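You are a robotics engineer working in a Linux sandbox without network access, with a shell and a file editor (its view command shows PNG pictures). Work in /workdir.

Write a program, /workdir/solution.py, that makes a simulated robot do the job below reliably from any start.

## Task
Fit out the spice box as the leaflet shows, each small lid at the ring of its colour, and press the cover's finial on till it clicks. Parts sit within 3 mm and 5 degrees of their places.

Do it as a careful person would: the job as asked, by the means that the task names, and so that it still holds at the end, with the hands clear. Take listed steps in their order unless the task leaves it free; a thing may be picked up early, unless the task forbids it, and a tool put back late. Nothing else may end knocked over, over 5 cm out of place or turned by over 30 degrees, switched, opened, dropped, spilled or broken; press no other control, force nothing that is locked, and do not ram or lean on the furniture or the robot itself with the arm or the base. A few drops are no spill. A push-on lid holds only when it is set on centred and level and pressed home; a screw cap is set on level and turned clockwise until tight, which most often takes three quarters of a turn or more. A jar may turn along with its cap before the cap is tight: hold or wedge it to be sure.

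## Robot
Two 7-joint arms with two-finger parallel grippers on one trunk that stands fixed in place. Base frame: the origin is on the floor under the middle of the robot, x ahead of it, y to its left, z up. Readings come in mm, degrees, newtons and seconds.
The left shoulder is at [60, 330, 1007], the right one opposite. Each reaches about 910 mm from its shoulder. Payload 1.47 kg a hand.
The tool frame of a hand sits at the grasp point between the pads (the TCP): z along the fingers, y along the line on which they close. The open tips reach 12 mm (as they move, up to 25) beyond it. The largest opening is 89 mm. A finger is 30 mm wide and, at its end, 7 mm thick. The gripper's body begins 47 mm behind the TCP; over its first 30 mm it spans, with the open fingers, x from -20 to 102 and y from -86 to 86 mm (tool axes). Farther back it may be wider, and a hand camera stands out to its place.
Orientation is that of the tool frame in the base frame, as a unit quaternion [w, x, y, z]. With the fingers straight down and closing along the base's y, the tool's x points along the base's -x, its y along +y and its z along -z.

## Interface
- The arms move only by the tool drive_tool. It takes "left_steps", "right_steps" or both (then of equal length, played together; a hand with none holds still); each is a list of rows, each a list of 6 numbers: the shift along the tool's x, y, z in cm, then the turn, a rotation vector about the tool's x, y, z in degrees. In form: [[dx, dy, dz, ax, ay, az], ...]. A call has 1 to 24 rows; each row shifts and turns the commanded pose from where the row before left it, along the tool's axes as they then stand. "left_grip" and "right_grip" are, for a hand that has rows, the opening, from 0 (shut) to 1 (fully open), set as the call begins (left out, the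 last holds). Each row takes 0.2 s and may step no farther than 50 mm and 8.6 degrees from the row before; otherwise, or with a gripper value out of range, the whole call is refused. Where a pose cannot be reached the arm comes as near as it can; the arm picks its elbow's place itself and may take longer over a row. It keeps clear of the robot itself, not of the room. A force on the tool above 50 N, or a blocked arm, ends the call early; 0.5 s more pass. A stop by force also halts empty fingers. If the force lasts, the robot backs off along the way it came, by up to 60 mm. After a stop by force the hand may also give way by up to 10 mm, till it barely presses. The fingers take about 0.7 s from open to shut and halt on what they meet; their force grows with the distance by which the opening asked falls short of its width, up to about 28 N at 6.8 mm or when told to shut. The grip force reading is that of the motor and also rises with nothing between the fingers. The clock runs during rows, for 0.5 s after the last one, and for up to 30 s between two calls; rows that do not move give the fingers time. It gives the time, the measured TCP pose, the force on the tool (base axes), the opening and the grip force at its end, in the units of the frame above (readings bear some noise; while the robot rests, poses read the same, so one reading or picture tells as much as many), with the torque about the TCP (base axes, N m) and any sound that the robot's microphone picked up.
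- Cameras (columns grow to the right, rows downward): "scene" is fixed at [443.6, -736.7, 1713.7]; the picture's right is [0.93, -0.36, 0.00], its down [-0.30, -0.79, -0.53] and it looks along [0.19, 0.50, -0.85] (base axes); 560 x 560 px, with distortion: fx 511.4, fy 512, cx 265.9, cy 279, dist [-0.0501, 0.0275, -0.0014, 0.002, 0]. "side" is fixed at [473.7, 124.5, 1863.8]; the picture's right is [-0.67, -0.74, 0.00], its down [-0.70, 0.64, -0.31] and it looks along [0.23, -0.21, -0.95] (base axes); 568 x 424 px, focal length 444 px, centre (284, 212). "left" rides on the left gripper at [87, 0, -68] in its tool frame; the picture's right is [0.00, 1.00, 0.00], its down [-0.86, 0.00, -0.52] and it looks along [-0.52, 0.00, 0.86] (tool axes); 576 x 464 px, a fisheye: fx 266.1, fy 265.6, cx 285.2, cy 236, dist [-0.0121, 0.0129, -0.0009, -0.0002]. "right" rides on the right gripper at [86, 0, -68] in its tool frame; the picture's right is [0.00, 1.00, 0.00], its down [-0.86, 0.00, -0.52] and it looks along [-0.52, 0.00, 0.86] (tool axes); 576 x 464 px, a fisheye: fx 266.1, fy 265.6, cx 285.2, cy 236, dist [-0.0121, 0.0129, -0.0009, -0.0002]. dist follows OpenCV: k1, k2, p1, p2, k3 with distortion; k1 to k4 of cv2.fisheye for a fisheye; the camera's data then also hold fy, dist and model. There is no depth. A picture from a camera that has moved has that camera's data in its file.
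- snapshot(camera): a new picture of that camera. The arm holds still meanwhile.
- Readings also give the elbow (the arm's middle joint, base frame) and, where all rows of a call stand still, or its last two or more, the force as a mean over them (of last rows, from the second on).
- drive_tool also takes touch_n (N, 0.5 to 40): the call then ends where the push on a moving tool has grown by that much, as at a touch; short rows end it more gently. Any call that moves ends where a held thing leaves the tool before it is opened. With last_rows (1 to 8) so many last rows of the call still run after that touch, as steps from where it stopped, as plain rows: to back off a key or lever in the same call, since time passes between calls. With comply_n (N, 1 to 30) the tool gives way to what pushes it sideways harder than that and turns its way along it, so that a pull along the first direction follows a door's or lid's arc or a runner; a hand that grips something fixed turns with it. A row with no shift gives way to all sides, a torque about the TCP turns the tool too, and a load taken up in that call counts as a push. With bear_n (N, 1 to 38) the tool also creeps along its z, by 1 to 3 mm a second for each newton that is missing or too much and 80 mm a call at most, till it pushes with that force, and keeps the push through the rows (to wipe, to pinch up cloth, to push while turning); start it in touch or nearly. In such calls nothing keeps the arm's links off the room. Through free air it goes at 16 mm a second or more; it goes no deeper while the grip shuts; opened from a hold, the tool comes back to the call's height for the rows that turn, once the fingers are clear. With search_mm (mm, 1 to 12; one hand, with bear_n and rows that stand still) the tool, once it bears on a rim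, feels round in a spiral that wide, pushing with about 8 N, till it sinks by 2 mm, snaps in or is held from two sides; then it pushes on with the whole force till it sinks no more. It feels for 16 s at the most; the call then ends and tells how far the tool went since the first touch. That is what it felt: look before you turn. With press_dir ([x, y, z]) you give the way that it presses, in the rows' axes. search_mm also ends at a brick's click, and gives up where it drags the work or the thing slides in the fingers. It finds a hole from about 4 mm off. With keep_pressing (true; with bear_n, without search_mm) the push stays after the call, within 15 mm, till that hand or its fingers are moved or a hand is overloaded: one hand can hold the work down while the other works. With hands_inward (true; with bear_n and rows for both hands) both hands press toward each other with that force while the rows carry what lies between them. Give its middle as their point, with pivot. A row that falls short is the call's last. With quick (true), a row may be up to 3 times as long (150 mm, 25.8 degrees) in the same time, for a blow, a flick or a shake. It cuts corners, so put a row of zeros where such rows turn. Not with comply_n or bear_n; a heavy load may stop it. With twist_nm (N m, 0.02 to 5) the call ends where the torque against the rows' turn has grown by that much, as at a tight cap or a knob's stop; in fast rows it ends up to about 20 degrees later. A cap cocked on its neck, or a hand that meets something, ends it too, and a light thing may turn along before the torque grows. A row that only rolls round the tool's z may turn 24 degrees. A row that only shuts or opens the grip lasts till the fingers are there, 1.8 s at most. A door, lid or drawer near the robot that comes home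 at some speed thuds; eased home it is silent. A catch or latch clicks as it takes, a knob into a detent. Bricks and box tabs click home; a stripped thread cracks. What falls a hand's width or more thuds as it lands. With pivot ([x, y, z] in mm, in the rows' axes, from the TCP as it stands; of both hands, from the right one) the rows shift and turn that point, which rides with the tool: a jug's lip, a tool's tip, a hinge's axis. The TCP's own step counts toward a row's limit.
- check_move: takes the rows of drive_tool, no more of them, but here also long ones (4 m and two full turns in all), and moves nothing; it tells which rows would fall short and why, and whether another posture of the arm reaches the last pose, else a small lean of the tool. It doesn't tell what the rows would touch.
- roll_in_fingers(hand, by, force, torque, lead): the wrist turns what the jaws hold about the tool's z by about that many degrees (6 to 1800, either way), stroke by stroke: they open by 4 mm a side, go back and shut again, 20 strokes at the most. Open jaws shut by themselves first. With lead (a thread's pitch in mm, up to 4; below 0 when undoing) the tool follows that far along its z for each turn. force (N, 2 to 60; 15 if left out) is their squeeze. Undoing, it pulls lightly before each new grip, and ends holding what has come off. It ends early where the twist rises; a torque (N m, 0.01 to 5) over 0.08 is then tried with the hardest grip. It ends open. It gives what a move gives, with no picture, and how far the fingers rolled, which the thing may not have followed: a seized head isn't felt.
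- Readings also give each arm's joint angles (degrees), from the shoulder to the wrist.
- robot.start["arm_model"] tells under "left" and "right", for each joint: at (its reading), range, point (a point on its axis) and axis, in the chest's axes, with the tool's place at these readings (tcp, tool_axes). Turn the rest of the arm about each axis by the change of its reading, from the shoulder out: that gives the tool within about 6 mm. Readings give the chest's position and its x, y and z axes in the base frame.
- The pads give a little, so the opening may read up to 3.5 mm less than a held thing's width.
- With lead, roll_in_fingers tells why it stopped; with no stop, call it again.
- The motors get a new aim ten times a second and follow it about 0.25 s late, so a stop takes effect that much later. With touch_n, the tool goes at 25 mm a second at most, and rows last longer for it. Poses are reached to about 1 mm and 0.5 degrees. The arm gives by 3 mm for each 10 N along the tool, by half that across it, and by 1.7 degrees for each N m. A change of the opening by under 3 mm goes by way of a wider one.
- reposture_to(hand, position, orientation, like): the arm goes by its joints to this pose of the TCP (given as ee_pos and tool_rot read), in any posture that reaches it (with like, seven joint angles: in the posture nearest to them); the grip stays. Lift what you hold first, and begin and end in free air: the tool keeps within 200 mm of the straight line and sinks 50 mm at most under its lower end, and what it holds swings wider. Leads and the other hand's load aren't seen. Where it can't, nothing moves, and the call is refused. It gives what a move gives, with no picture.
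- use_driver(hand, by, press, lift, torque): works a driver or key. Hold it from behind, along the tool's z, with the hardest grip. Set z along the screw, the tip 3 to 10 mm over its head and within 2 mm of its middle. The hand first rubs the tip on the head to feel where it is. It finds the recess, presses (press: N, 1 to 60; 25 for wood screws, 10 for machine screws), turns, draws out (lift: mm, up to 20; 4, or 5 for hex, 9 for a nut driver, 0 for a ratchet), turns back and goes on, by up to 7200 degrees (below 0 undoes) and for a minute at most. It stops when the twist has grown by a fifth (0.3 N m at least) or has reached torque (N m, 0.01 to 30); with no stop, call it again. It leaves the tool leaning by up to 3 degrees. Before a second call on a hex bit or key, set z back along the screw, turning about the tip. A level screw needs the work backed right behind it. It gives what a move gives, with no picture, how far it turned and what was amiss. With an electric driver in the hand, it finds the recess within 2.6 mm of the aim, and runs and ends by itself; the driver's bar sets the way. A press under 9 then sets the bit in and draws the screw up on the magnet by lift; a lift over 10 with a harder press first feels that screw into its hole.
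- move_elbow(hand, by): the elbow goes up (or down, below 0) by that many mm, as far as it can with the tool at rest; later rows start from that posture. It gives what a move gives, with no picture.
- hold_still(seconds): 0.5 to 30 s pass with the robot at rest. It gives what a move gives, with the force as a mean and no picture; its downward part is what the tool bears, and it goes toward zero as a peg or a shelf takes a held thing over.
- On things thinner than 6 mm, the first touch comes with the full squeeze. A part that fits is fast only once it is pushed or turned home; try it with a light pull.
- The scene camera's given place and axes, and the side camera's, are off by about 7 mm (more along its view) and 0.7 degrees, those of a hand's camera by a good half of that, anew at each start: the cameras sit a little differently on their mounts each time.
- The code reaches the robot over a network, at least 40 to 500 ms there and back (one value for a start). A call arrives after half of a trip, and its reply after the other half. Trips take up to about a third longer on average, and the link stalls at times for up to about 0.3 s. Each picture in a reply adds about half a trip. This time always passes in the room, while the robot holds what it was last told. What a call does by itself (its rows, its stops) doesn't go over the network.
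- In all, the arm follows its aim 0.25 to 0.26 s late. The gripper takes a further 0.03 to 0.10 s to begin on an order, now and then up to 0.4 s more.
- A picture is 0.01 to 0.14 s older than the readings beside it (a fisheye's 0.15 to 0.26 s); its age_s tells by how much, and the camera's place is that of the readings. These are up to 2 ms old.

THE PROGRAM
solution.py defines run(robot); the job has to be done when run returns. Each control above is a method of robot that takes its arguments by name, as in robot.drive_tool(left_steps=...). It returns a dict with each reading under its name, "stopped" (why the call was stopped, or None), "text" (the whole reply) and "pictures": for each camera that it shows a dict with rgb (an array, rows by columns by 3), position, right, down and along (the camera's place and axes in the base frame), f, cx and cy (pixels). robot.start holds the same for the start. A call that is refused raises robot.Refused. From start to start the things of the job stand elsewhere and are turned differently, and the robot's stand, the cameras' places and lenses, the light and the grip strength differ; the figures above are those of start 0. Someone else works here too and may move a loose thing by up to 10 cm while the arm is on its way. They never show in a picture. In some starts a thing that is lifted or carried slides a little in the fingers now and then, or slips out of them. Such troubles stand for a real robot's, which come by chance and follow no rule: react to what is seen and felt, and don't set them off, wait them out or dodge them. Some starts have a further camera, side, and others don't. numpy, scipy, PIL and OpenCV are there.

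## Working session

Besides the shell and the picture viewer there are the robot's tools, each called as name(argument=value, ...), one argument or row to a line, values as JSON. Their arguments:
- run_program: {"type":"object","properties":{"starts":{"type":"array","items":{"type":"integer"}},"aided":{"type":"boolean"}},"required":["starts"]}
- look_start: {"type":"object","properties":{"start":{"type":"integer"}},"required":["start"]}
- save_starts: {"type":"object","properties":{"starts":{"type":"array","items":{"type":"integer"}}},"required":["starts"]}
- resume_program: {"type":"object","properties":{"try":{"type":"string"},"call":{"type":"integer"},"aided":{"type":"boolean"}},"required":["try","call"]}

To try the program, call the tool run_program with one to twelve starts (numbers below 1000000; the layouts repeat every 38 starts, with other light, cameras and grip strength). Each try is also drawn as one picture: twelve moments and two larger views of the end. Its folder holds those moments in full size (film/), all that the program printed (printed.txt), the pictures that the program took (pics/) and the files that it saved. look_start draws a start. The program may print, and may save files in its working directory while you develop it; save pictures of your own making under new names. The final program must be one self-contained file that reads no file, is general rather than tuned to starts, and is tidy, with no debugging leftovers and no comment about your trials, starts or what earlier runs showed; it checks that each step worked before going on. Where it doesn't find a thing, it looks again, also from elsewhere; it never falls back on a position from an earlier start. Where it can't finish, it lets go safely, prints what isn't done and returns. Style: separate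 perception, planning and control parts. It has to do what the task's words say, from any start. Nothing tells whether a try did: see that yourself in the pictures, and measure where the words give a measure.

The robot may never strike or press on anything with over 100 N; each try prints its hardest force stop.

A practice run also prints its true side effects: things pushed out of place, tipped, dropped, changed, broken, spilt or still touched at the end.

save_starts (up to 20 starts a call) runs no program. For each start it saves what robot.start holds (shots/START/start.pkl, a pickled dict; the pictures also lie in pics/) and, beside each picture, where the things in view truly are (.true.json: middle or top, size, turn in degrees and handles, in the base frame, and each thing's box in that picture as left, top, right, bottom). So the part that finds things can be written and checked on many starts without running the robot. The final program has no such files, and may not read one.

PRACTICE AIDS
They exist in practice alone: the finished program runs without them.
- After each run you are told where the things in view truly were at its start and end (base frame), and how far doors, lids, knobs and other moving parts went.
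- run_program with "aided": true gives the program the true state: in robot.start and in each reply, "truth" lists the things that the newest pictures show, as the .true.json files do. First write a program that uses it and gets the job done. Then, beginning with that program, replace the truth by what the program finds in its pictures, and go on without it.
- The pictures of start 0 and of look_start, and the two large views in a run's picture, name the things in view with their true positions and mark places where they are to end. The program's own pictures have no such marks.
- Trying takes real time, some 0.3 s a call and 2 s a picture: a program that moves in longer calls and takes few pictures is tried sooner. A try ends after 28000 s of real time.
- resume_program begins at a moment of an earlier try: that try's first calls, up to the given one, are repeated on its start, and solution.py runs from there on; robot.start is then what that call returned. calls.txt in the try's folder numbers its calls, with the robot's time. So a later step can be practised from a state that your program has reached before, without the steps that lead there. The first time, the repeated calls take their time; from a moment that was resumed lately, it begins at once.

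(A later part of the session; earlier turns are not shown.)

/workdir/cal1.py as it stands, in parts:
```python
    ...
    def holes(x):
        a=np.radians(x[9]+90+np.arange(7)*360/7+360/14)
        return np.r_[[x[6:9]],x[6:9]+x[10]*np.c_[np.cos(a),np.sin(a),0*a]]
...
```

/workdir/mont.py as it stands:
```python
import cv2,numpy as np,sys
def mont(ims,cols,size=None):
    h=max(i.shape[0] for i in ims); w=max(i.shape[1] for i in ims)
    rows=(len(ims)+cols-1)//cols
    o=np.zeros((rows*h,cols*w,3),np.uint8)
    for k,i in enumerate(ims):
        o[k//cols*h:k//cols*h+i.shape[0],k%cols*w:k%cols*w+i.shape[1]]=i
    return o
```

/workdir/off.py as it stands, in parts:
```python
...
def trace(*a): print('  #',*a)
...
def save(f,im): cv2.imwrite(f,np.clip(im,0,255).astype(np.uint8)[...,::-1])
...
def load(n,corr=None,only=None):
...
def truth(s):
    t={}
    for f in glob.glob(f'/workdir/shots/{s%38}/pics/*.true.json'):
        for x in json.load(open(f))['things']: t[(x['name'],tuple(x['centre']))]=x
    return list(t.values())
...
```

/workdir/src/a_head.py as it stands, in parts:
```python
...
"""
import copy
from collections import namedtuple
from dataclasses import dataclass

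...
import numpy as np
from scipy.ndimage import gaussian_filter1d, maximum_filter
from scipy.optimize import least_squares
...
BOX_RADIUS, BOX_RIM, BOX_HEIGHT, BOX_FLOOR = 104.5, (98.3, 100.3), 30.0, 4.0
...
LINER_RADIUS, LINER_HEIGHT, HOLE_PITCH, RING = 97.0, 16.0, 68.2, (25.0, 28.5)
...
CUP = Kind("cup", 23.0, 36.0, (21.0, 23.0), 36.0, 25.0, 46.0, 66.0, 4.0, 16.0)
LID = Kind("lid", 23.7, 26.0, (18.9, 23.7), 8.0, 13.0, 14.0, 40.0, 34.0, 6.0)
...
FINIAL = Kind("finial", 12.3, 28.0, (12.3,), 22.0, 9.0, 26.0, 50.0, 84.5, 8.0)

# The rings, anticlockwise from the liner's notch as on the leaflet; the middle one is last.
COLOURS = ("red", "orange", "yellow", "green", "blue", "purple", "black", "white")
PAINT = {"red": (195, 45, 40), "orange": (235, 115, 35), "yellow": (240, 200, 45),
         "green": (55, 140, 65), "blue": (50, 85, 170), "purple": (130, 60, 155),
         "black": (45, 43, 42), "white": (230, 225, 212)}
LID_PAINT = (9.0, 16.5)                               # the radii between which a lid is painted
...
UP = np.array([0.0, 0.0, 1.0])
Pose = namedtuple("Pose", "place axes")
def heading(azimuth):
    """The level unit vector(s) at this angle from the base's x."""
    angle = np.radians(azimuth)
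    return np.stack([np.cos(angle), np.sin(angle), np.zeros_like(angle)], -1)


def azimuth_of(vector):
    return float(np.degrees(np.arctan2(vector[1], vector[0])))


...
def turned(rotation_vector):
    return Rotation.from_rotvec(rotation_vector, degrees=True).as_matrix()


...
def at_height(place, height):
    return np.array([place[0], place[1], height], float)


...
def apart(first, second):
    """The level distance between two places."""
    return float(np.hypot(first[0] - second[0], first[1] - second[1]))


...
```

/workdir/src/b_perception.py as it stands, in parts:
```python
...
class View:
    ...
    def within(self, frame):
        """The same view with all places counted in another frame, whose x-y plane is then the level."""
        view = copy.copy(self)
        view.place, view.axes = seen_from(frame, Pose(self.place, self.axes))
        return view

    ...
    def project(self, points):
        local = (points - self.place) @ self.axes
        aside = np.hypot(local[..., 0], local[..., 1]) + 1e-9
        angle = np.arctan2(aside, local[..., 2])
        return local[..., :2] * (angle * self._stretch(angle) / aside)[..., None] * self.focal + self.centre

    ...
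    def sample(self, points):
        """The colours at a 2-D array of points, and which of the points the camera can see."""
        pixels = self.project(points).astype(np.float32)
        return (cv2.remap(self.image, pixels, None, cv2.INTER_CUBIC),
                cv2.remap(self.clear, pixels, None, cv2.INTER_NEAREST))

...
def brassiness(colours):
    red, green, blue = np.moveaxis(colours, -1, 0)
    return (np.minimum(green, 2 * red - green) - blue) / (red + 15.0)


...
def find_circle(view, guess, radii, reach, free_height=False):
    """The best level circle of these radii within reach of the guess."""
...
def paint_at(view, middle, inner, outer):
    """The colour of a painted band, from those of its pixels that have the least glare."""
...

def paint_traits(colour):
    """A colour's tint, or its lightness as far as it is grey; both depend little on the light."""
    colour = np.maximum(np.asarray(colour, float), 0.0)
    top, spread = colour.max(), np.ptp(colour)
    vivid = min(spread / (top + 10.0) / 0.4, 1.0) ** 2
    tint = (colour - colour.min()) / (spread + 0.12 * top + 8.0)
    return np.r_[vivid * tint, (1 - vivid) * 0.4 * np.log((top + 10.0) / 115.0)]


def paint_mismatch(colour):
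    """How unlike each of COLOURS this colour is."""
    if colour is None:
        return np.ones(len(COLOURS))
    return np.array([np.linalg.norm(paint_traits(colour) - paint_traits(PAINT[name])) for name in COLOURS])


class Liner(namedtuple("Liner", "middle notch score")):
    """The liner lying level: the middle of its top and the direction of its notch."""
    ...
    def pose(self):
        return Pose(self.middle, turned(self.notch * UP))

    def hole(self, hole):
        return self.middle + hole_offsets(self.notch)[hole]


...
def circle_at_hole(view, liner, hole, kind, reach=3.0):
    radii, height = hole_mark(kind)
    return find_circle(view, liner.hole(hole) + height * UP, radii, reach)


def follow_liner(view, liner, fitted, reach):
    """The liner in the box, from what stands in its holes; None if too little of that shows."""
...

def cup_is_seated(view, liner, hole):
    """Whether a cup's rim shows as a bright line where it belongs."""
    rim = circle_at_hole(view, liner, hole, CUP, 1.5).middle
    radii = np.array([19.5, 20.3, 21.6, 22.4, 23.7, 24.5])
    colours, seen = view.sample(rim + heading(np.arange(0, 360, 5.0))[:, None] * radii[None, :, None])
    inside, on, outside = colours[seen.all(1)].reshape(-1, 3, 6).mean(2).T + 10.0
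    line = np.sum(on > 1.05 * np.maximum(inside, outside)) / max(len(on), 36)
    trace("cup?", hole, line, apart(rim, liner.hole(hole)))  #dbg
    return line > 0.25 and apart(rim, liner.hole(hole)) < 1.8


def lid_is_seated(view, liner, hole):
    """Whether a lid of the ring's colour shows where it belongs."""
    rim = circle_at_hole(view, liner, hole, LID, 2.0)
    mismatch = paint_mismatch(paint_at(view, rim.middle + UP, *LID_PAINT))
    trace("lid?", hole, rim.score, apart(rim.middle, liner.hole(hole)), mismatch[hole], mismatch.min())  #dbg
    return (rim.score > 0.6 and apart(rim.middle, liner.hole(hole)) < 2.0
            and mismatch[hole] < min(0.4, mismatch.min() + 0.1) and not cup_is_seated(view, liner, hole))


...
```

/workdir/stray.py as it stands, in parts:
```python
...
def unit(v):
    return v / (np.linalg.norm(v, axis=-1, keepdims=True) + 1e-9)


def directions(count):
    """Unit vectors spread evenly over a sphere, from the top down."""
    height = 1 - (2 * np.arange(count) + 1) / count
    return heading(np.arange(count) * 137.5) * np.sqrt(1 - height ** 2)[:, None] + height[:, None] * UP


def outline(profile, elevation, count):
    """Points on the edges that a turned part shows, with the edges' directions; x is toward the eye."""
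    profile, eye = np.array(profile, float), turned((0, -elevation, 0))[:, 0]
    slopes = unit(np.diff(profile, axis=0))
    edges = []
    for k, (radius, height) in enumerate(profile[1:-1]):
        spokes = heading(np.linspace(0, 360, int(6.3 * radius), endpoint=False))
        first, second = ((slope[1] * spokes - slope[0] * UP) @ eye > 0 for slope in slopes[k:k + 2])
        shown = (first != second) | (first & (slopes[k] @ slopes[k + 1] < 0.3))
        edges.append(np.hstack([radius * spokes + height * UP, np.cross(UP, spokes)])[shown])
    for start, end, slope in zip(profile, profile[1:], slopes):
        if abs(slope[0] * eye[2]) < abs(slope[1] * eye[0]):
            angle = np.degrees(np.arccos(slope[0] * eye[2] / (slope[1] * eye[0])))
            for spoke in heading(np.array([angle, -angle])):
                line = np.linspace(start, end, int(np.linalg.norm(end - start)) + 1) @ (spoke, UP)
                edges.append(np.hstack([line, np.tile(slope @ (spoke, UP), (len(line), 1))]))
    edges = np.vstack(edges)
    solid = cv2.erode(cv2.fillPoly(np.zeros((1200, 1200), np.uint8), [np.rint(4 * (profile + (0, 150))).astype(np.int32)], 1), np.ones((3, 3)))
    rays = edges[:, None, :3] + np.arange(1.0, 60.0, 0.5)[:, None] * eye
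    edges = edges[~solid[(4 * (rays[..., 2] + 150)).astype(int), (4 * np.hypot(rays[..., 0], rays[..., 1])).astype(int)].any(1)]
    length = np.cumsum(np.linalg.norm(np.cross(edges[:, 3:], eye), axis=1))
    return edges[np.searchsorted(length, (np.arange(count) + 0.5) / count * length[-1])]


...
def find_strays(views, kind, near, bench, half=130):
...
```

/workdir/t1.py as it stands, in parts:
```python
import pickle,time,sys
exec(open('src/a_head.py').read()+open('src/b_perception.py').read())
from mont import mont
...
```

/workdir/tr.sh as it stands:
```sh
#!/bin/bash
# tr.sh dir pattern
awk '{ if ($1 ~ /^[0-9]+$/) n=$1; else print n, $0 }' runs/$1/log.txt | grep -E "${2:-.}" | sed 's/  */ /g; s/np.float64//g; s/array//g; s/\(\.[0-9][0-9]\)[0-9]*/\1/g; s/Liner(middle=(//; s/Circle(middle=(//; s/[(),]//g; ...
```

```bash
cd /workdir && cat >> stray.py <<'EOF'


def frame_of(kind, middle, up):
    first = unit(np.cross(up, (0.01, 1.0, 0.02)))
    return Pose(middle - kind.height / 2 * up, np.column_stack([first, np.cross(up, first), up]))


def rim_line(view, rim):
    radii = np.array([19.5, 20.3, 21.6, 22.4, 23.7, 24.5])
    colours, seen = view.sample(rim + heading(np.arange(0, 360, 5.0))[:, None] * radii[None, :, None])
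    inside, on, outside = colours[seen.all(1)].reshape(-1, 3, 6).mean(2).T + 10.0
    return np.sum(on > 1.05 * np.maximum(inside, outside)) / max(len(on), 36)


def facing(views, kind, middle, up, height, least=20):
    frame = frame_of(kind, middle, up)
    local = [view.within(frame) for view in views]
    return [view for view in local if unit(view.place - height * UP)[2] > np.sin(np.radians(least))]


def without(view, circles):
    view = copy.copy(view)
    view.clear = view.clear.copy()
    for middle, radius in circles:
        pixels = view.project(middle + radius * heading(np.arange(0, 360, 5.0)))
        cv2.polylines(view.clear, [np.rint(pixels).astype(np.int32)], True, 0, 3)
    return view
EOF
cat > t10.py <<'EOF'
from off import *
from scipy.ndimage import gaussian_filter
exec(open('stray.py').read())
def test(run,kind,near,fitted,ks=None,n=14):
    V=load(run); ks=ks or sorted(V)[-4:]; views=[V[k] for k in ks]
    T={}
    for k in ks:
        for t in V[k].truth[0] or []: T[t['name'],tuple(t['centre'])]=t
    T=list(T.values())
    b=740.5; L=Liner(np.array([768.8,-150.3,b+20]),1.0,1); box=at_height(L.middle,b)+(0.5,0.3,0)
    C=[(box+30*UP,r) for r in BOX_RIM]+[(box+21*UP,104.5)]
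    for h,f in enumerate(fitted):
        C+=[(L.hole(h),r) for r in RING]
        if f=='c': C+=[(L.hole(h)+20*UP,r) for r in (21,23)]
    masked=[without(v,C) for v in views]
    save('v/a.png',np.hstack([v.image*(0.3+0.7*v.clear[...,None]) for v in masked[:2]])*1.5)
    F=find_strays(masked,kind,np.array(near,float),b)
    for t in T:
        if t['name'].endswith(kind.name) and np.abs(np.array(t['centre'])-near)[:2].max()<130:
            m=np.nonzero((np.linalg.norm(DBG[:,1:4]-t['centre'],axis=1)<6)&(abs(np.degrees(np.arccos(DBG[:,6]))-t['tilt'])<15))[0]
            print('   ',t['name'],t['tilt'],'coarse rank',m[:1],DBG[m[:1],0])
    for f in F[:n]:
        s,c,u=f[0],f[1:4],f[4:]; t=min(T,key=lambda t:np.linalg.norm(c-t['centre']))
        if kind is CUP: x=[np.array([rim_line(v,36*UP) for v in facing(views,kind,c,sg*u,36)]) for sg in (1,-1)]
        else:
            ms=[paint_mismatch(paint_at(v,8.5*UP,*LID_PAINT)) for v in facing(views,kind,c,u,8)]
            x=(COLOURS[np.mean(ms,0).argmin()],np.mean(ms,0).min().round(2)) if ms else ''
        print(f'{s:.2f}',c.round(0),round(np.degrees(np.arccos(u[2]))),round(azimuth_of(u)),'|',t['name'],t['tilt'],f"d={np.linalg.norm(c-t['centre']):.1f}",*x)
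if __name__=='__main__':
    test('020_start1',CUP,(750,-150,740),'c-------',n=16)
    test('021_start1',LID,(750,-150,740),'c-ccc--c',n=22)
EOF
python3 t10.py
```

```text
coarse 27.606718063354492 25887
all 34.687700271606445
    spice cup 36 coarse rank [115] [0.26]
    spice cup 42 coarse rank [16] [0.34]
    spice cup 41 coarse rank [1] [0.42]
    spice cup 90 coarse rank [53] [0.29]
    spice cup 16 coarse rank [0] [0.46]
0.65 [757. -73. 784.] 163 98 | spice cup 16 d=0.7 [] [0.89 1.   0.79 0.99]
0.63 [756. -74. 784.] 16 -79 | spice cup 16 d=1.4 [0.88 1.   0.67 0.99] []
0.56 [639. -70. 763.] 90 147 | spice cup 90 d=1.0 [] [0. 0.]
0.49 [639. -71. 765.] 90 -33 | spice cup 90 d=2.5 [0.   0.01] []
0.47 [ 805. -152.  786.] 41 -134 | spice cup 41 d=2.7 [0.81 0.71 0.47 0.62] []
0.41 [ 804. -153.  784.] 144 57 | spice cup 41 d=3.7 [] [0.43 0.22 0.26 0.22]
0.40 [633. -79. 776.] 62 57 | spice cup 90 d=17.2 [0.] []
0.37 [ 804. -157.  777.] 172 8 | spice cup 41 d=11.9 [] [0.31 0.24 0.1  0.25]
0.37 [ 728. -205.  776.] 44 96 | spice cup 42 d=4.0 [0.44 0.25 0.19 0.6 ] []
0.36 [796. -89. 768.] 44 57 | spice cup 16 d=44.8 [0.01] []
0.36 [ 727. -207.  774.] 131 -90 | spice cup 42 d=3.8 [] [0.62 0.31 0.32 0.47]
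0.35 [636. -79. 770.] 115 -123 | spice cup 90 d=12.0 [] [0.]
0.35 [765. -64. 782.] 130 47 | spice cup 16 d=12.6 [] [0.21 0.31 0.08 0.26]
0.33 [632. -65. 765.] 105 -126 | spice cup 90 d=9.5 [] []
0.33 [761. -59. 781.] 53 -97 | spice cup 16 d=14.8 [0.24 0.43 0.24 0.29] []
0.32 [632. -66. 768.] 73 50 | spice cup 90 d=9.9 [] []
coarse 21.614848136901855 27670
all 28.403565168380737
    white cup lid 0 coarse rank [] []
    red cup lid 0 coarse rank [31] [0.4]
    orange cup lid 19 coarse rank [5] [0.5]
    yellow cup lid 65 coarse rank [572] [0.24]
    green cup lid 25 coarse rank [201] [0.3]
    blue cup lid 65 coarse rank [1642] [0.19]
    purple cup lid 136 coarse rank [17] [0.43]
0.65 [ 808. -222.  776.] 18 110 | orange cup lid 19 d=1.7 orange 0.03
0.61 [ 809. -227.  765.] 151 -90 | orange cup lid 19 d=14.0
0.58 [ 813. -227.  763.] 135 -41 | orange cup lid 19 d=16.7
0.54 [ 768. -135.  779.] 176 -115 | red cup lid 0 d=14.2
0.53 [ 767. -134.  793.] 6 19 | red cup lid 0 d=0.5 red 0.05
0.52 [ 821. -230.  760.] 112 -22 | orange cup lid 19 d=23.9
0.52 [654. -80. 753.] 137 144 | purple cup lid 136 d=1.4
0.51 [ 813. -222.  762.] 148 15 | orange cup lid 19 d=17.3
0.48 [ 808. -221.  768.] 172 62 | orange cup lid 19 d=10.3
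0.44 [ 820. -219.  759.] 121 30 | orange cup lid 19 d=22.2
0.43 [ 803. -224.  773.] 48 -177 | orange cup lid 19 d=8.0 orange 0.03
0.43 [ 809. -227.  773.] 27 -136 | orange cup lid 19 d=7.5 orange 0.03
0.41 [ 803. -220.  787.] 28 162 | orange cup lid 19 d=10.2 orange 0.03
0.40 [ 769. -129.  777.] 147 69 | red cup lid 0 d=16.9
0.39 [ 811. -226.  764.] 77 128 | orange cup lid 19 d=15.3 orange 0.03
0.38 [ 813. -225.  763.] 79 177 | orange cup lid 19 d=15.8 orange 0.03
0.38 [ 805. -219.  772.] 70 135 | orange cup lid 19 d=6.9 orange 0.03
0.37 [ 775. -130.  771.] 134 27 | spice cup 0 d=23.3
0.37 [ 773. -133.  783.] 21 -9 | red cup lid 0 d=11.8 red 0.06
0.37 [ 832. -189.  757.] 134 -85 | orange cup lid 19 d=45.3
0.36 [ 768. -139.  787.] 30 -92 | red cup lid 0 d=8.4 red 0.05
0.36 [ 775. -142.  773.] 125 -45 | spice cup 0 d=15.2
```

```bash
cd /workdir && python3 - <<'EOF'
s=open('src/b_perception.py').read()
old=s[s.index('def paint_traits'):s.index('def paint_mismatch')]
new='''def paint_traits(colours):
    """A colour's tint, or its lightness as far as it is grey; both depend little on the light."""
    colours = np.maximum(np.asarray(colours, float), 0.0)
    top, least = colours.max(-1, keepdims=True), colours.min(-1, keepdims=True)
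    vivid = np.minimum((top - least) / (top + 10.0) / 0.4, 1.0) ** 2
    tint = (colours - least) / (1.12 * top - least + 8.0)
    return np.concatenate([vivid * tint, (1 - vivid) * 0.4 * np.log((top + 10.0) / 115.0)], -1)


'''
s=s.replace(old,new)
open('src/b_perception.py','w').write(s)
EOF
cat > src/b_strays.py <<'EOF'


# ---- parts that have fallen, and may lie any way up

def unit(vectors):
    return vectors / (np.linalg.norm(vectors, axis=-1, keepdims=True) + 1e-9)


def directions(count):
    """Unit vectors spread evenly over a sphere, from the top down."""
    height = 1 - (2 * np.arange(count) + 1) / count
    return heading(np.arange(count) * 137.5) * np.sqrt(1 - height ** 2)[:, None] + height[:, None] * UP


def outline(profile, elevation, count=64):
    """Points on the edges that a turned part shows, with the edges' directions; x is toward the eye."""
    profile, eye = np.array(profile, float), turned((0, -elevation, 0))[:, 0]
    slopes, edges = unit(np.diff(profile, axis=0)), []
    for k, (radius, height) in enumerate(profile[1:-1]):
        spokes = heading(np.linspace(0, 360, int(6.3 * radius), endpoint=False))
        first, second = ((slope[1] * spokes - slope[0] * UP) @ eye > 0 for slope in slopes[k:k + 2])
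        shown = (first != second) | (first & (slopes[k] @ slopes[k + 1] < 0.3))
        edges.append(np.hstack([radius * spokes + height * UP, np.cross(UP, spokes)])[shown])
    for start, end, slope in zip(profile, profile[1:], slopes):
        if abs(slope[0] * eye[2]) < abs(slope[1] * eye[0]):
            angle = np.degrees(np.arccos(slope[0] * eye[2] / (slope[1] * eye[0])))
            for spoke in heading(np.array([angle, -angle])):
                line = np.linspace(start, end, int(np.linalg.norm(end - start)) + 1) @ (spoke, UP)
                edges.append(np.hstack([line, np.tile(slope @ (spoke, UP), (len(line), 1))]))
    edges = np.vstack(edges)
    section = cv2.fillPoly(np.zeros((800, 800), np.uint8), [np.rint(4 * (profile + (0, 65))).astype(np.int32)], 1)
    rays = 4 * (edges[:, None, :3] + np.arange(1.0, 60.0, 0.5)[:, None] * eye + 65 * UP)
    hidden = cv2.erode(section, None)[rays[..., 2].astype(int), np.hypot(rays[..., 0], rays[..., 1]).astype(int)]
    edges = edges[~hidden.any(1)]
    length = np.cumsum(np.linalg.norm(np.cross(edges[:, 3:], eye), axis=1))
    return edges[np.searchsorted(length, (np.arange(count) + 0.5) / count * length[-1])]


@functools.cache
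def outlines(kind):
    return np.array([outline(PROFILES[kind], elevation) for elevation in range(-90, 91, 3)])


def edges_shown(kind, ups, eyes):
    """A part's outline, from its middle, and the outline's directions, for each axis and line of sight."""
    rise = (eyes * ups).sum(-1, keepdims=True)
    toward = unit(eyes - rise * ups + 1e-6)
    frames = np.stack([toward, np.cross(ups, toward), ups], 1)
    table = outlines(kind)[np.rint(np.degrees(np.arcsin(0.9999 * rise[:, 0])) / 3).astype(int) + 30]
    return (table[..., :3] - kind.height / 2 * UP) @ frames, table[..., 3:] @ frames


def likeness(image, kind, colours):
    """How much each pixel looks like the part's knob: brass, or painted in one of these colours."""
    if kind is LID:
        traits = paint_traits(cv2.GaussianBlur(image, (0, 0), 1.0))
        mismatch = np.min([np.linalg.norm(traits - paint_traits(PAINT[COLOURS[k]]), axis=-1) for k in colours], axis=0)
        return np.clip(1.5 - 4 * mismatch, 0, 1)
    return np.clip(4 * brassiness(image) - 1, 0, 1) * (kind is not CUP)


class Cues:
    """What a view shows of a part: its colour, and edges as complex numbers with twice their angle."""

    def __init__(self, view, kind, colours, blur):
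        down, right = np.gradient(cv2.GaussianBlur(view.image, (0, 0), 0.7), axis=(0, 1))
        edges = ((down - 1j * right) ** 2).sum(-1)
        edges *= view.clear / (cv2.dilate(np.abs(edges), None) + 3 * np.median(np.abs(edges)[view.clear > 0]))
        edges = gaussian_filter(edges, blur) * (1 + blur / 2)
        self.view, self.edges = view, (edges / np.maximum(np.abs(edges), 1.0)).astype(np.complex64)
        self.colour = gaussian_filter(likeness(view.image, kind, colours), 4.0) ** 2 * view.clear

    def pixels(self, points):
        return (self.view.project(points) @ (1, 1j)).astype(np.complex64)

    def index(self, pixels):
        return tuple(np.clip(np.rint(part).astype(int), 0, size - 1)
                     for part, size in zip((pixels.imag, pixels.real), self.edges.shape))


def agreement(edges, steps):
    """How well edges run along these steps in the picture (-1..1)."""
    return (edges.conj() * steps / (steps.conj() + 1e-9)).real


def rough_poses(cues, kind, low, high, step=3.0):
    """Rows of score, middle and axis: the poses within a block at which a part's outline shows best."""
    margin = int(np.hypot(kind.radius, kind.height / 2) / step) + 1
    spans = (np.arange(first - margin * step, last + margin * step, step) for first, last in zip(low, high))
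    grid = np.stack(np.meshgrid(*spans, indexing="ij"), -1)
    runs = directions(80)[:40]
    volumes, seen = np.zeros((len(runs) + 1, *grid.shape[:3]), np.float32), 0.0
    for cue in cues:
        pixels = cue.pixels(grid)
        index, steps = cue.index(pixels), np.gradient(pixels)
        edges = cue.edges[index]
        for volume, run in zip(volumes, runs.tolist()):
            volume += agreement(edges, run[0] * steps[0] + run[1] * steps[1] + run[2] * steps[2])
        volumes[-1] += cue.colour[index]
        seen += cue.view.clear[index]
    volumes /= np.maximum(seen, 0.6 * len(cues))
    middles = grid[margin:-margin, margin:-margin, margin:-margin]

    def shifted(volume, point):
        corner = margin + np.rint(point / step).astype(int)
        return volume[tuple(slice(first, first + size) for first, size in zip(corner, middles.shape))]

    ups, poses = directions(360), []
    eye = unit(np.mean([cue.view.place for cue in cues], axis=0) - (low + high) / 2)
    for up, points, along in zip(ups, *edges_shown(kind, ups, eye)):
        score = sum(shifted(volumes[k], point) for k, point in zip(np.abs(along @ runs.T).argmax(1), points))
        score = score / len(points) + COLOUR_WEIGHT * shifted(volumes[-1], KNOB * up)
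        peaks = np.nonzero((score == maximum_filter(score, 5)) & (score > 0.1))
        poses.append(np.column_stack([score[peaks], middles[peaks], np.tile(up, (len(peaks[0]), 1))]))
    return np.vstack(poses)


def pose_scores(cues, kind, middles, ups):
    """How well the views show a part at each of these poses."""
    total, seen = 0.0, 0.0
    for cue in cues:
        points, along = edges_shown(kind, ups, unit(cue.view.place - middles))
        pixels = cue.pixels(middles[:, None] + points)
        index = cue.index(pixels)
        total += agreement(cue.edges[index], cue.pixels(middles[:, None] + points + along) - pixels).mean(1)
        total += COLOUR_WEIGHT * cue.colour[cue.index(cue.pixels(middles + KNOB * ups))]
        seen += cue.view.clear[index].mean(1)
    return total / np.maximum(seen, 0.6 * len(cues))


def depth_below(kind, ups):
    """How far below its middle a part's lowest point is, for each direction of its axis."""
    slant = np.hypot(ups[..., 0], ups[..., 1])
    return np.max([radius * slant - (height - kind.height / 2) * ups[..., 2] for radius, height in PROFILES[kind]], axis=0)


def distinct(poses, count):
    """The best few of the scored poses that are not much alike."""
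    poses, kept = poses[np.argsort(-poses[:, 0])], []
    while len(poses) and len(kept) < count:
        kept.append(poses[0])
        poses = poses[np.linalg.norm((poses[:, 1:] - poses[0, 1:]) * (1, 1, 1, 20, 20, 20), axis=1) > 9]
    return np.array(kept).reshape(-1, 7)


Stray = namedtuple("Stray", "kind middle up merit")


def frame_of(stray):
    """The frame at the middle of a fallen part's underside, with z along its axis."""
    first = unit(np.cross(stray.up, (0.01, 1.0, 0.02)))
    return Pose(stray.middle - stray.kind.height / 2 * stray.up,
                np.column_stack([first, np.cross(stray.up, first), stray.up]))


def face_merit(views, stray, colours):
    """What the faces that show add to the merit of a pose: a cup's bright rim, a lid's paint."""
    def facing(up):
        local = [view.within(frame_of(stray._replace(up=up))) for view in views]
        return [view for view in local if unit(view.place - stray.kind.mark_height * UP)[2] > 0.3]

    def rim(up, height):
        return np.mean(sorted(rim_line(view, height * UP) for view in facing(up))[-2:] or [np.nan])

    if stray.kind is CUP:
        return np.nansum([0.5 * min(rim(stray.up, CUP.height), 0.7) - 0.2, 0.05 - rim(-stray.up, CUP.height)])
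    if stray.kind is LID:
        paints = [paint_at(view, (LID.mark_height + 1) * UP, *LID_PAINT) for view in facing(stray.up)]
        mismatch = [paint_mismatch(paint)[colours].min() for paint in paints if paint is not None]
        trace("   ", mismatch and np.median(mismatch).round(2), rim(stray.up, 7), rim(-stray.up, 19), rim(-stray.up, 26))  #dbg
        return (0.2 - np.median(mismatch) if mismatch else 0.0) - 0.5 * np.nansum([rim(stray.up, 7), rim(-stray.up, 19), rim(-stray.up, 26)])
    return 0.0


def find_strays(views, kind, colours, near, half, known):
    """The likeliest poses of a fallen part round a place on the bench, but for the middles of known parts."""
    random, spreads = np.random.default_rng(0), np.array([0, 1, 1, 1, 0.05, 0.05, 0.05])
    poses = rough_poses([Cues(view, kind, colours, 1.8) for view in views], kind,
                        near + (-half, -half, 10), near + (half, half, 76))
    for blur, spread, count, rounds in ((1.8, 1.8, 1200, 12), (1.2, 1.2, 400, 25), (0.8, 0.7, 150, 40), (0.5, 0.4, 80, 50)):
        cues = [Cues(view, kind, colours, blur) for view in views]
        free = np.linalg.norm(poses[:, None, 1:4] - np.reshape(known, (-1, 3)), axis=-1).min(1, initial=np.inf) > 16
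        poses = distinct(poses[free & (poses[:, 3] - depth_below(kind, poses[:, 4:]) > near[2] - 5)], count)
        poses[:, 0] = -np.inf
        for k in range(rounds):
            trials = poses + random.normal(size=poses.shape) * random.uniform(0.2, 1, (len(poses), 1)) * spread * spreads * (k > 0)
            trials[:, 4:] = unit(trials[:, 4:])
            sunk = np.maximum(near[2] - 2 + depth_below(kind, trials[:, 4:]) - trials[:, 3], 0)
            trials[:, 0] = pose_scores(cues, kind, trials[:, 1:4], trials[:, 4:]) - 0.1 * sunk
            poses = np.where(trials[:, :1] > poses[:, :1], trials, poses)
    strays = [Stray(kind, pose[1:4], pose[4:], pose[0]) for pose in distinct(poses, 50)]
    return sorted((stray._replace(merit=stray.merit + face_merit(views, stray, colours)) for stray in strays),
                  key=lambda stray: -stray.merit)
EOF
python3 - <<'EOF'
s=open('/workdir/src/a_head.py').read()
s=s.replace("import copy\n","import copy\nimport functools\n").replace("import gaussian_filter1d,","import gaussian_filter, gaussian_filter1d,")
s=s.replace('''
# The rings, anti''','''
# The sections of the small parts as radius and height, from the underside round to the top.
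PROFILES = {CUP: ((0, 0), (23, 0), (23, 36), (21, 36), (21, 2), (0, 2)),
            LID: ((0, 0), (20, 0), (20, 6), (23.7, 6.5), (23.7, 8), (4, 8.5), (4, 14), (7.3, 14), (7.3, 25), (0, 25)),
            FINIAL: ((0, 0), (10.5, 0), (10.5, 3.5), (8, 7), (12, 13), (13, 19), (11, 23), (6, 26.5), (0, 28))}
KNOB, COLOUR_WEIGHT = 6.0, 0.25                       # how far above a part's middle its colour is read; what that counts

# The rings, anti''')
open('/workdir/src/a_head.py','w').write(s)
s=open('/workdir/src/b_perception.py').read()
old=s[s.index('def cup_is_seated'):s.index('def lid_is_seated')]
new='''def rim_line(view, rim):
    """The share of a cup's rim, with its middle at this place, that shows as a bright line."""
    radii = np.array([19.5, 20.3, 21.6, 22.4, 23.7, 24.5])
    colours, seen = view.sample(rim + heading(np.arange(0, 360, 5.0))[:, None] * radii[None, :, None])
    inside, on, outside = colours[seen.all(1)].reshape(-1, 3, 6).mean(2).T + 10.0
    return np.sum(on > 1.05 * np.maximum(inside, outside)) / max(len(on), 36)


def cup_is_seated(view, liner, hole):
    """Whether a cup's rim shows where it belongs."""
    rim = circle_at_hole(view, liner, hole, CUP, 1.5).middle
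    trace("cup?", hole, rim_line(view, rim), apart(rim, liner.hole(hole)))  #dbg
    return rim_line(view, rim) > 0.25 and apart(rim, liner.hole(hole)) < 1.8


'''
s=s.replace(old,new)
open('/workdir/src/b_perception.py','w').write(s)
EOF
cat > t10.py <<'EOF'
from off import *
import off
off.trace=lambda *a:None
def test(run,kind,near,colours=(),ks=None,n=5,known=None,half=130,b=740.5):
    V=load(run); ks=ks or sorted(V)[-4:]; views=[V[k] for k in ks]
    T={}
    for k in ks:
        for t in V[k].truth[0] or []: T[t['name'],tuple(t['centre'])]=t
    T=list(T.values())
    t0=time.time(); F=find_strays(views,kind,[COLOURS.index(c) for c in colours],at_height(near,b),half,known or [])
    print(run,colours,round(time.time()-t0))
    for f in F[:n]:
        c,u=f.middle,f.up; t=min(T,key=lambda t:np.linalg.norm(c-t['centre']))
        print(f'  {f.merit:.2f} ({face_merit(views,f,[COLOURS.index(c) for c in colours]):.2f})',c.round(0),round(np.degrees(np.arccos(u[2]))),round(azimuth_of(u)),'|',t['name'],t['tilt'],f"d={np.linalg.norm(c-t['centre']):.1f}")
if __name__=='__main__':
    test('020_start1',CUP,(750,-150,740),n=9,known=[(831,-119,762)])
    others=dict(orange=(808,-221,778),red=(767,-134,793),green=(702,-150,790),purple=(655,-80,753),yellow=(722,-257,764),blue=(659,-189,764),white=(783,-83,757),black=(832,-189,757))
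    for c in sys.argv[1:]:
        test('021_start1',LID,(750,-150,740),[c],known=[p for k,p in others.items() if k!=c],n=4)
EOF
python3 t10.py green purple yellow blue white black
```

```text
020_start1 () 24
  0.81 (0.15) [757. -73. 783.] 18 -82 | spice cup 16 d=0.8
  0.76 (0.15) [ 728. -204.  772.] 42 94 | spice cup 42 d=0.2
  0.75 (0.15) [ 697. -151.  771.] 34 170 | spice cup 36 d=0.9
  0.66 (0.12) [ 805. -152.  786.] 39 -133 | spice cup 41 d=2.1
  0.60 (0.05) [639. -70. 763.] 90 146 | spice cup 90 d=1.0
  0.42 (0.05) [632. -68. 776.] 113 -126 | spice cup 90 d=15.3
  0.37 (0.05) [634. -69. 786.] 88 57 | spice cup 90 d=23.7
  0.37 (0.01) [ 784. -216.  768.] 134 91 | spice cup 42 d=57.2
  0.37 (0.05) [637. -75. 772.] 126 -116 | spice cup 90 d=10.6
021_start1 ['green'] 25
  0.53 (-0.20) [ 702. -151.  788.] 29 162 | green cup lid 25 d=2.0
  0.51 (-0.03) [ 701. -146.  785.] 37 81 | green cup lid 25 d=6.7
  0.51 (-0.10) [ 706. -155.  788.] 19 -54 | green cup lid 25 d=6.3
  0.50 (0.01) [ 703. -152.  774.] 44 -115 | spice cup 0 d=12.5
021_start1 ['purple'] 25
  0.49 (-0.13) [ 815. -231.  761.] 127 -52 | orange cup lid 19 d=21.0
  0.44 (-0.18) [ 816. -226.  762.] 132 -20 | orange cup lid 19 d=18.8
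  0.40 (-0.22) [ 816. -222.  759.] 141 14 | orange cup lid 19 d=20.5
  0.39 (-0.21) [ 808. -225.  760.] 166 -124 | orange cup lid 19 d=18.2
021_start1 ['yellow'] 25
  0.71 (0.08) [ 722. -258.  764.] 66 -113 | yellow cup lid 65 d=0.6
  0.51 (0.08) [ 719. -258.  763.] 46 -86 | yellow cup lid 65 d=3.0
  0.50 (0.07) [ 722. -251.  774.] 68 -128 | yellow cup lid 65 d=11.5
  0.49 (0.01) [ 723. -262.  760.] 18 -171 | yellow cup lid 65 d=6.3
021_start1 ['blue'] 26
  0.51 (0.07) [ 660. -189.  765.] 73 -158 | blue cup lid 65 d=1.0
  0.49 (-0.13) [ 815. -231.  761.] 127 -52 | orange cup lid 19 d=21.0
  0.44 (-0.09) [ 823. -229.  760.] 110 -17 | orange cup lid 19 d=24.6
  0.44 (-0.18) [ 816. -226.  762.] 132 -20 | orange cup lid 19 d=18.8
021_start1 ['white'] 25
  0.44 (-0.21) [ 816. -226.  761.] 135 -18 | orange cup lid 19 d=19.2
  0.42 (-0.19) [ 813. -229.  761.] 135 -53 | orange cup lid 19 d=19.6
  0.41 (-0.23) [ 808. -226.  761.] 163 -113 | orange cup lid 19 d=17.2
  0.37 (-0.21) [ 812. -223.  761.] 166 30 | orange cup lid 19 d=17.7
021_start1 ['black'] 27
  0.44 (-0.06) [ 695. -187.  763.] 87 24 | spice cup 0 d=35.7
  0.43 (-0.07) [ 732. -207.  764.] 32 -80 | spice cup 0 d=6.7
  0.42 (-0.20) [ 812. -223.  760.] 160 21 | orange cup lid 19 d=19.0
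  0.42 (-0.15) [ 816. -225.  764.] 118 -9 | orange cup lid 19 d=16.3
```

```bash
cd /workdir && python3 - <<'EOF'
s=open('src/b_strays.py').read()
a=s.index('def face_merit'); b=s.index('def find_strays')
s=s[:a]+'''def blemish(view, face):
    """How far the disc with its middle at this place is from being plain steel; None if it is hidden."""
    colours, seen = view.sample(face + heading(np.arange(0, 360, 15.0))[:, None] * np.linspace(2, 17, 6)[None, :, None])
    if seen.mean() < 0.7:
        return None
    colours = colours[seen > 0] + 10.0
    usual = np.median(colours, axis=0)
    return np.abs(colours - usual).mean() / usual.mean() + max(np.ptp(usual) / usual.max() - 0.45, 0)


def face_merit(views, stray, colours):
    """What a part's faces add to the merit of a pose: a cup's bright rim, a lid's paint, a plain underside."""
    def tops(up):
        local = [view.within(frame_of(stray._replace(up=up))) for view in views]
        return [view for view in local if unit(view.place - stray.kind.mark_height * UP)[2] > 0.3]

    kind, merits = stray.kind, []
    if kind is CUP:
        merits += [min(0.5 * rim_line(view, CUP.height * UP) - 0.15, 0.2) for view in tops(stray.up)]
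    if kind is LID:
        paints = (paint_at(view, (LID.mark_height + 1) * UP, *LID_PAINT) for view in tops(stray.up))
        merits += [0.2 - paint_mismatch(paint)[colours].min() for paint in paints if paint is not None]
    if kind is not FINIAL:
        blemishes = (blemish(view, kind.height * UP) for view in tops(-stray.up))
        merits += [0.25 - 2 * amount for amount in blemishes if amount is not None]
    return np.median(merits) if merits else 0.0


'''+s[b:]
open('src/b_strays.py','w').write(s)
EOF
python3 t10.py green purple white black
```

```text
020_start1 () 24
  0.86 (0.20) [757. -73. 783.] 18 -82 | spice cup 16 d=0.8
  0.81 (0.20) [ 728. -204.  772.] 42 94 | spice cup 42 d=0.2
  0.79 (0.19) [ 697. -151.  771.] 34 170 | spice cup 36 d=0.9
  0.68 (0.01) [ 728. -204.  773.] 138 -87 | spice cup 42 d=1.2
  0.66 (0.13) [ 805. -152.  786.] 39 -133 | spice cup 41 d=2.1
  0.64 (0.01) [ 697. -151.  771.] 142 -8 | spice cup 36 d=0.7
  0.60 (-0.06) [757. -73. 784.] 163 94 | spice cup 16 d=1.0
  0.53 (-0.01) [ 805. -152.  786.] 139 53 | spice cup 41 d=2.7
  0.46 (-0.09) [639. -70. 763.] 90 146 | spice cup 90 d=1.0
021_start1 ['green'] 26
  0.81 (0.09) [ 702. -151.  788.] 29 162 | green cup lid 25 d=2.0
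  0.70 (0.09) [ 706. -155.  788.] 19 -54 | green cup lid 25 d=6.3
  0.62 (0.08) [ 701. -146.  785.] 37 81 | green cup lid 25 d=6.7
  0.62 (0.08) [ 705. -153.  780.] 35 -49 | green cup lid 25 d=10.5
021_start1 ['purple'] 25
  0.62 (0.13) [654. -80. 755.] 131 142 | purple cup lid 136 d=2.2
  0.55 (-0.03) [ 728. -204.  771.] 168 -55 | spice cup 0 d=9.0
  0.52 (0.04) [ 727. -199.  754.] 163 105 | spice cup 0 d=8.8
  0.48 (0.02) [ 726. -209.  764.] 147 -91 | spice cup 0 d=6.6
021_start1 ['white'] 23
  0.61 (0.02) [724. -97. 770.] 171 -119 | spice cup 0 d=7.9
  0.54 (-0.02) [ 728. -204.  769.] 168 -47 | spice cup 0 d=7.5
  0.53 (-0.00) [728. -97. 769.] 161 -10 | spice cup 0 d=7.4
  0.51 (0.04) [ 726. -199.  754.] 159 114 | spice cup 0 d=8.7
021_start1 ['black'] 26
  0.64 (-0.00) [ 728. -204.  784.] 9 -39 | spice cup 0 d=21.7
  0.63 (-0.03) [ 728. -204.  771.] 168 -37 | spice cup 0 d=8.9
  0.62 (0.01) [ 732. -206.  766.] 147 -35 | spice cup 0 d=6.9
  0.62 (0.01) [725. -98. 770.] 168 -97 | spice cup 0 d=8.5
```

```bash
cd /workdir && for r in 019_start1 019_start2 019_start3 019_start4 019_start5 019_start28; do ./tr.sh $r "cup\?" | awk '{printf "%s ", $4} END {print ""}'; done; python3 - <<'EOF'
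from off import *
import off
off.trace=lambda *a:None
V=load('021_start1'); views=[V[k] for k in sorted(V)[-4:]]
L=Liner(np.array([768.8,-150.3,760.5]),1.0,1)
for h in range(8):
    print(h,L.hole(h).round(),[round(float(rim_line(v,circle_at_hole(v,L,h,CUP,1.5).middle)),2) for v in views],[round(circle_at_hole(v,L,h,CUP,1.5).score,2) for v in views])
EOF
```

```text
0.83 1.0 0.86 0.81 0.17 0.9 0.89 0.88 0.85 0.14 0.45 0.28 0.17 0.0 0.03 0.19 0.41 
0.68 0.79 0.49 0.57 0.03 0.42 0.76 0.64 0.68 0.12 0.24 0.13 0.14 0.06 0.07 0.16 0.03 
0.64 0.74 0.56 0.54 0.12 0.31 0.22 0.94 0.42 
0.75 1.0 0.82 0.01 0.65 0.86 0.92 0.85 0.93 0.17 0.23 0.1 0.18 0.47 0.15 0.0 0.17 0.34 
0.47 0.71 0.53 0.33 0.03 0.36 0.36 0.42 0.65 0.15 0.26 
0.6 0.64 0.47 0.57 0.12 0.36 0.43 
0 [ 830. -120.  760.] [1.0, 1.0, 0.94, 0.89] [0.89, 0.87, 0.8, 0.77]
1 [783. -84. 760.] [0.14, 0.17, 0.15, 0.0] [0.47, 0.09, 0.28, 0.1]
2 [725. -98. 760.] [0.81, 0.99, 0.69, 0.96] [0.89, 0.89, 0.8, 0.87]
3 [ 701. -151.  760.] [0.33, 0.42, 0.4, 0.12] [0.7, 0.61, 0.61, 0.72]
4 [ 727. -204.  760.] [0.8, 0.9, 0.61, 0.89] [0.77, 0.84, 0.67, 0.79]
5 [ 785. -217.  760.] [0.07, 0.1, 0.11, 0.03] [0.09, 0.13, -0.03, -0.04]
6 [ 831. -179.  760.] [0.28, 0.17, 0.15, 0.21] [0.32, 0.29, 0.34, 0.23]
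7 [ 769. -150.  760.] [0.17, 0.56, 0.42, 0.43] [0.35, 0.48, 0.45, 0.46]
```

```bash
cd /workdir && for r in 019_start1 019_start4 019_start2; do ./tr.sh $r "cup\?|lid\?|TROUBLE" | cut -c1-60 | paste -sd'|' ; done
```

```text
87 cup? 0 0.83 0.34|99 cup? 6 1.0 0.77|114 cup? 1 0.86 0.33|132 cup? 5 0.81 0.4|144 cup? 7 0.17 2.39|146 cup? 7 0.9 0.63|166 cup? 2 0.89 0.99|196 cup? 4 0.88 0.52|209 cup? 3 0.85 0.39|225 lid? 0 0.91 0.88 0.05 0.05|225 cup? 0 0.14 2.45|241 lid? 6 0.93 1.31 0.17 0.17|241 cup? 6 0.45 2.19|256 lid? 1 0.91 0.29 0.03 0.03|256 cup? 1 0.28 2.46|272 lid? 5 0.91 0.67 0.18 0.18|272 cup? 5 0.17 2.72|286 lid? 7 0.83 0.85 0.4 0.4|286 cup? 7 0.0 1.95|301 lid? 2 0.9 0.74 0.06 0.06|301 cup? 2 0.03 2.5|315 lid? 4 0.92 0.47 0.06 0.06|315 cup? 4 0.19 2.5|329 lid? 3 0.92 0.28 0.11 0.11|329 cup? 3 0.41 2.07
90 cup? 0 0.75 0.6|103 cup? 6 1.0 0.47|105 TROUBLE fit_cup 1 the cup is not where it was 184.6|134 cup? 1 0.82 0.79|150 cup? 7 0.01 0.89|152 cup? 7 0.65 0.63|167 cup? 5 0.86 0.29|185 cup? 2 0.92 1.54|198 cup? 4 0.85 0.82|221 cup? 3 0.93 0.81|236 lid? 0 0.88 0.99 0.04 0.04|236 cup? 0 0.17 1.43|253 lid? 6 0.9 0.46 0.17 0.17|253 cup? 6 0.23 2.52|268 lid? 1 0.86 0.54 0.02 0.02|268 cup? 1 0.1 2.61|281 lid? 7 0.83 0.8 0.29 0.29|281 cup? 7 0.18 2.72|287 TROUBLE fit_lid 5 it slipped out of the fingers 473.1|316 lid? 5 0.85 0.37 0.18 0.18|316 cup? 5 0.47 0.61|318 lid? 5 0.78 0.36 0.18 0.18|318 cup? 5 0.15 2.88|333 lid? 2 0.87 1.47 0.04 0.04|333 cup? 2 0.0 2.02|346 lid? 4 0.9 1.09 0.04 0.04|346 cup? 4 0.17 1.52|362 lid? 3 0.87 0.56 0.08 0.08|362 cup? 3 0.34 1.88
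96 cup? 0 0.68 0.23|109 cup? 6 0.79 0.59|125 cup? 1 0.49 0.18|138 cup? 5 0.57 0.61|150 cup? 7 0.03 0.96|152 cup? 7 0.42 0.22|168 cup? 2 0.76 1.09|195 cup? 4 0.64 1.24|208 cup? 3 0.68 1.23|223 lid? 0 0.9 0.59 0.04 0.04|223 cup? 0 0.12 2.27|236 lid? 6 0.88 1.24 0.09 0.09|236 cup? 6 0.24 2.13|253 lid? 1 0.89 0.35 0.0 0.0|253 cup? 1 0.13 2.89|269 lid? 5 0.87 0.39 0.08 0.08|269 cup? 5 0.14 2.78|282 lid? 7 0.85 0.4 0.16 0.16|282 cup? 7 0.06 3.25|294 lid? 2 0.88 1.09 0.01 0.01|294 cup? 2 0.07 2.59|309 lid? 4 0.9 0.66 0.03 0.03|309 cup? 4 0.16 2.41|322 lid? 3 0.87 1.13 0.01 0.01|322 cup? 3 0.03 2.09
```

```bash
cd /workdir && cat > t12.py <<'EOF'
from off import *
import off,re
off.trace=lambda *a:None
R=[]
for run in ('019_start1','019_start2','019_start4','019_start3','019_start5','019_start28'):
    log=open(f'runs/{run}/log.txt').read().splitlines(); n=0; fitted=[None]*8; items={}
    for l in log:
        if l[0].isdigit(): n=int(l.split()[0])
        m=re.search(r'# fit (\w+) (\d) .*?array\(\[(.*?)\]\), notch=np.float64\((.*?)\)',l)
        if m: L=Liner(np.array(eval(m.group(3))),float(m.group(4)),1); pend=(m.group(1),int(m.group(2)))
        if 'cup?' in l or 'lid?' in l:
            fitted[pend[1]]=CUP if pend[0]=='cup' else LID; items[n]=(L,list(fitted))
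    V=load(run,only=items)
    for k,v in V.items():
        L,f=items[k]; L=follow_liner(v,L,f,8) or L
        for h in range(8):
            lid=circle_at_hole(v,L,h,LID,2.0); cup=circle_at_hole(v,L,h,CUP,1.5); ring=circle_at_hole(v,L,h,None,1.5)
            share=v.sample(cup.middle+22*heading(np.arange(0,360,5.))[:,None])[1].mean()
            inner=find_circle(v,lid.middle,(18.9,),0.6).score
            mm=paint_mismatch(paint_at(v,lid.middle+UP,*LID_PAINT))
            R.append(({None:0,CUP:1,LID:2}[f[h]],h,share,lid.score,inner,cup.score,rim_line(v,cup.middle),ring.score,mm[h],mm.min(),apart(lid.middle,L.hole(h)),apart(cup.middle,L.hole(h))))
R=np.array(R); np.save('v/holes.npy',R)
names='share lid inner cup line ring mm mmin dlid dcup'.split()
for s in range(3):
    r=R[(R[:,0]==s)&(R[:,2]>0.75)]; print('state',s,len(r),(R[:,0]==s).sum())
    for i,nm in enumerate(names): print('   ',nm,np.percentile(r[:,2+i],(0,2,10,50,90,98,100)))
r=R[(R[:,0]==2)&(R[:,2]>0.75)]
for h in (6,7): print(h,np.percentile(r[r[:,1]==h][:,8],(0,50,100)),np.percentile(r[r[:,1]==h][:,4],(0,50,100)))
EOF
python3 t12.py
```

```text
state 0 90 188
    share [0.76 0.76 0.81 1.   1.   1.   1.  ]
    lid [0.05 0.08 0.16 0.55 0.77 0.81 0.81]
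    inner [0.03 0.11 0.19 0.6  0.7  0.73 0.75]
    cup [0.09 0.11 0.17 0.61 0.75 0.79 0.81]
    line [0.   0.   0.   0.13 0.26 0.38 0.39]
    ring [0.63 0.7  0.8  0.87 0.97 0.98 0.99]
    mm [0.19 0.23 0.37 0.75 0.99 1.04 1.07]
    mmin [0.11 0.14 0.18 0.24 0.37 0.45 0.46]
    dlid [0.37 0.89 1.7  2.93 4.07 4.31 4.46]
    dcup [0.07 0.46 1.43 3.35 3.89 4.04 4.21]
state 1 262 328
    share [0.76 0.88 1.   1.   1.   1.   1.  ]
    lid [0.31 0.43 0.49 0.67 0.79 0.83 0.86]
    inner [0.28 0.35 0.46 0.56 0.75 0.82 0.9 ]
    cup [0.52 0.6  0.66 0.81 0.9  0.92 0.93]
    line [0.01 0.11 0.34 0.85 1.   1.   1.  ]
    ring [0.25 0.37 0.42 0.56 0.78 0.85 0.9 ]
    mm [0.16 0.18 0.28 0.69 0.89 0.93 0.95]
    mmin [0.15 0.16 0.18 0.26 0.43 0.48 0.48]
    dlid [0.12 0.44 0.71 2.   3.27 3.82 4.24]
    dcup [0.02 0.1  0.18 0.49 0.99 1.29 2.39]
state 2 116 116
    share [0.96 0.97 1.   1.   1.   1.   1.  ]
    lid [0.74 0.76 0.8  0.87 0.91 0.92 0.93]
    inner [0.66 0.76 0.82 0.89 0.95 0.96 0.98]
    cup [0.63 0.63 0.66 0.74 0.79 0.83 0.84]
    line [0.   0.   0.05 0.17 0.32 0.5  0.68]
    ring [0.23 0.29 0.35 0.58 0.77 0.82 0.84]
    mm [0.   0.01 0.02 0.06 0.19 0.37 0.4 ]
    mmin [0.   0.01 0.02 0.06 0.19 0.37 0.4 ]
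    dlid [0.1  0.29 0.41 0.69 1.13 1.3  1.47]
    dcup [0.25 0.66 1.13 2.29 3.03 3.32 3.66]
6 [0.06 0.17 0.2 ] [0.84 0.95 0.96]
7 [0.09 0.29 0.4 ] [0.66 0.88 0.98]
```

```bash
cd /workdir && python3 - <<'EOF'
import numpy as np, itertools
R=np.load('v/holes.npy'); R=R[R[:,2]>0.75]
s,h,share,lid,inner,cup,line,ring,mm,mmin,dl,dc=R.T; s=s.astype(int)
res=[]
for a,b,c,d,e,f in itertools.product((0.1,0.2,0.3),(0.8,1.2),(0.2,0.3,0.4),(-0.2,-0.1,0,0.1),(-0.3,-0.2,-0.15,-0.1),(0,0.5,1)):
    M=np.stack([ring+e, cup-a*np.maximum(dc-b,0)+c*(line-0.4), lid-a*np.maximum(dl-b,0)+d-f*np.maximum(mm-0.3,0)],1)
    own=M[np.arange(len(s)),s]; M2=M.copy(); M2[np.arange(len(s)),s]=-9; mg=own-M2.max(1)
    res.append((np.exp(-mg/0.05).sum(),(mg<0).sum(),(mg<0.05).sum(),a,b,c,d,e,f,[round(own[s==k].min(),2) for k in range(3)]))
for r in sorted(res)[:8]: print(r)
a,b,c,d,e,f=sorted(res)[0][3:9]
M=np.stack([ring+e, cup-a*np.maximum(dc-b,0)+c*(line-0.4), lid-a*np.maximum(dl-b,0)+d-f*np.maximum(mm-0.3,0)],1)
own=M[np.arange(len(s)),s]; M2=M.copy(); M2[np.arange(len(s)),s]=-9; mg=own-M2.max(1)
np.set_printoptions(precision=2,suppress=True,linewidth=150)
for i in np.argsort(mg)[:10]: print(R[i],M[i])
EOF
```

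```text
(np.float64(19.943954322098186), np.int64(4), np.int64(11), 0.1, 1.2, 0.2, 0, -0.2, 1, [np.float64(0.43), np.float64(0.47), np.float64(0.71)])
(np.float64(21.339402451562137), np.int64(5), np.int64(11), 0.1, 0.8, 0.4, 0, -0.3, 1, [np.float64(0.33), np.float64(0.42), np.float64(0.7)])
(np.float64(21.403918019285648), np.int64(6), np.int64(12), 0.1, 1.2, 0.2, 0, -0.2, 0.5, [np.float64(0.43), np.float64(0.47), np.float64(0.74)])
(np.float64(22.440221009265358), np.int64(3), np.int64(9), 0.1, 0.8, 0.2, 0, -0.2, 1, [np.float64(0.43), np.float64(0.47), np.float64(0.7)])
(np.float64(23.000713272172625), np.int64(4), np.int64(10), 0.1, 0.8, 0.2, 0, -0.2, 0.5, [np.float64(0.43), np.float64(0.47), np.float64(0.71)])
(np.float64(23.18089621848801), np.int64(6), np.int64(8), 0.1, 0.8, 0.3, 0, -0.3, 1, [np.float64(0.33), np.float64(0.44), np.float64(0.7)])
(np.float64(23.945981387798042), np.int64(7), np.int64(11), 0.1, 1.2, 0.3, 0, -0.2, 1, [np.float64(0.43), np.float64(0.45), np.float64(0.71)])
(np.float64(25.276907506405365), np.int64(6), np.int64(16), 0.1, 0.8, 0.4, -0.1, -0.3, 1, [np.float64(0.33), np.float64(0.42), np.float64(0.6)])
[1.   7.   1.   0.73 0.7  0.74 0.17 0.86 0.53 0.33 2.15 2.39] [0.66 0.57 0.4 ]
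[0.   3.   1.   0.77 0.71 0.77 0.26 0.87 0.77 0.15 1.15 1.43] [0.67 0.72 0.3 ]
[0.   3.   1.   0.71 0.65 0.71 0.19 0.82 0.76 0.15 0.82 1.43] [0.62 0.64 0.25]
[1.   6.   0.93 0.68 0.64 0.69 0.22 0.59 0.28 0.28 1.52 1.3 ] [0.39 0.64 0.65]
[0.   3.   1.   0.77 0.75 0.77 0.22 0.88 0.75 0.24 1.88 1.81] [0.68 0.67 0.26]
[0.   3.   1.   0.72 0.67 0.72 0.11 0.8  0.78 0.17 1.93 1.96] [0.6  0.59 0.17]
[1.   7.   1.   0.78 0.73 0.79 0.01 0.9  0.61 0.42 2.01 0.9 ] [0.7  0.72 0.38]
[1.   7.   1.   0.81 0.75 0.77 0.03 0.88 0.51 0.32 1.2  0.96] [0.68 0.7  0.6 ]
[1.   7.   1.   0.82 0.76 0.78 0.03 0.88 0.5  0.25 0.94 0.46] [0.68 0.7  0.62]
[1.   7.   1.   0.78 0.69 0.74 0.12 0.86 0.54 0.26 0.9  0.9 ] [0.66 0.68 0.54]
```

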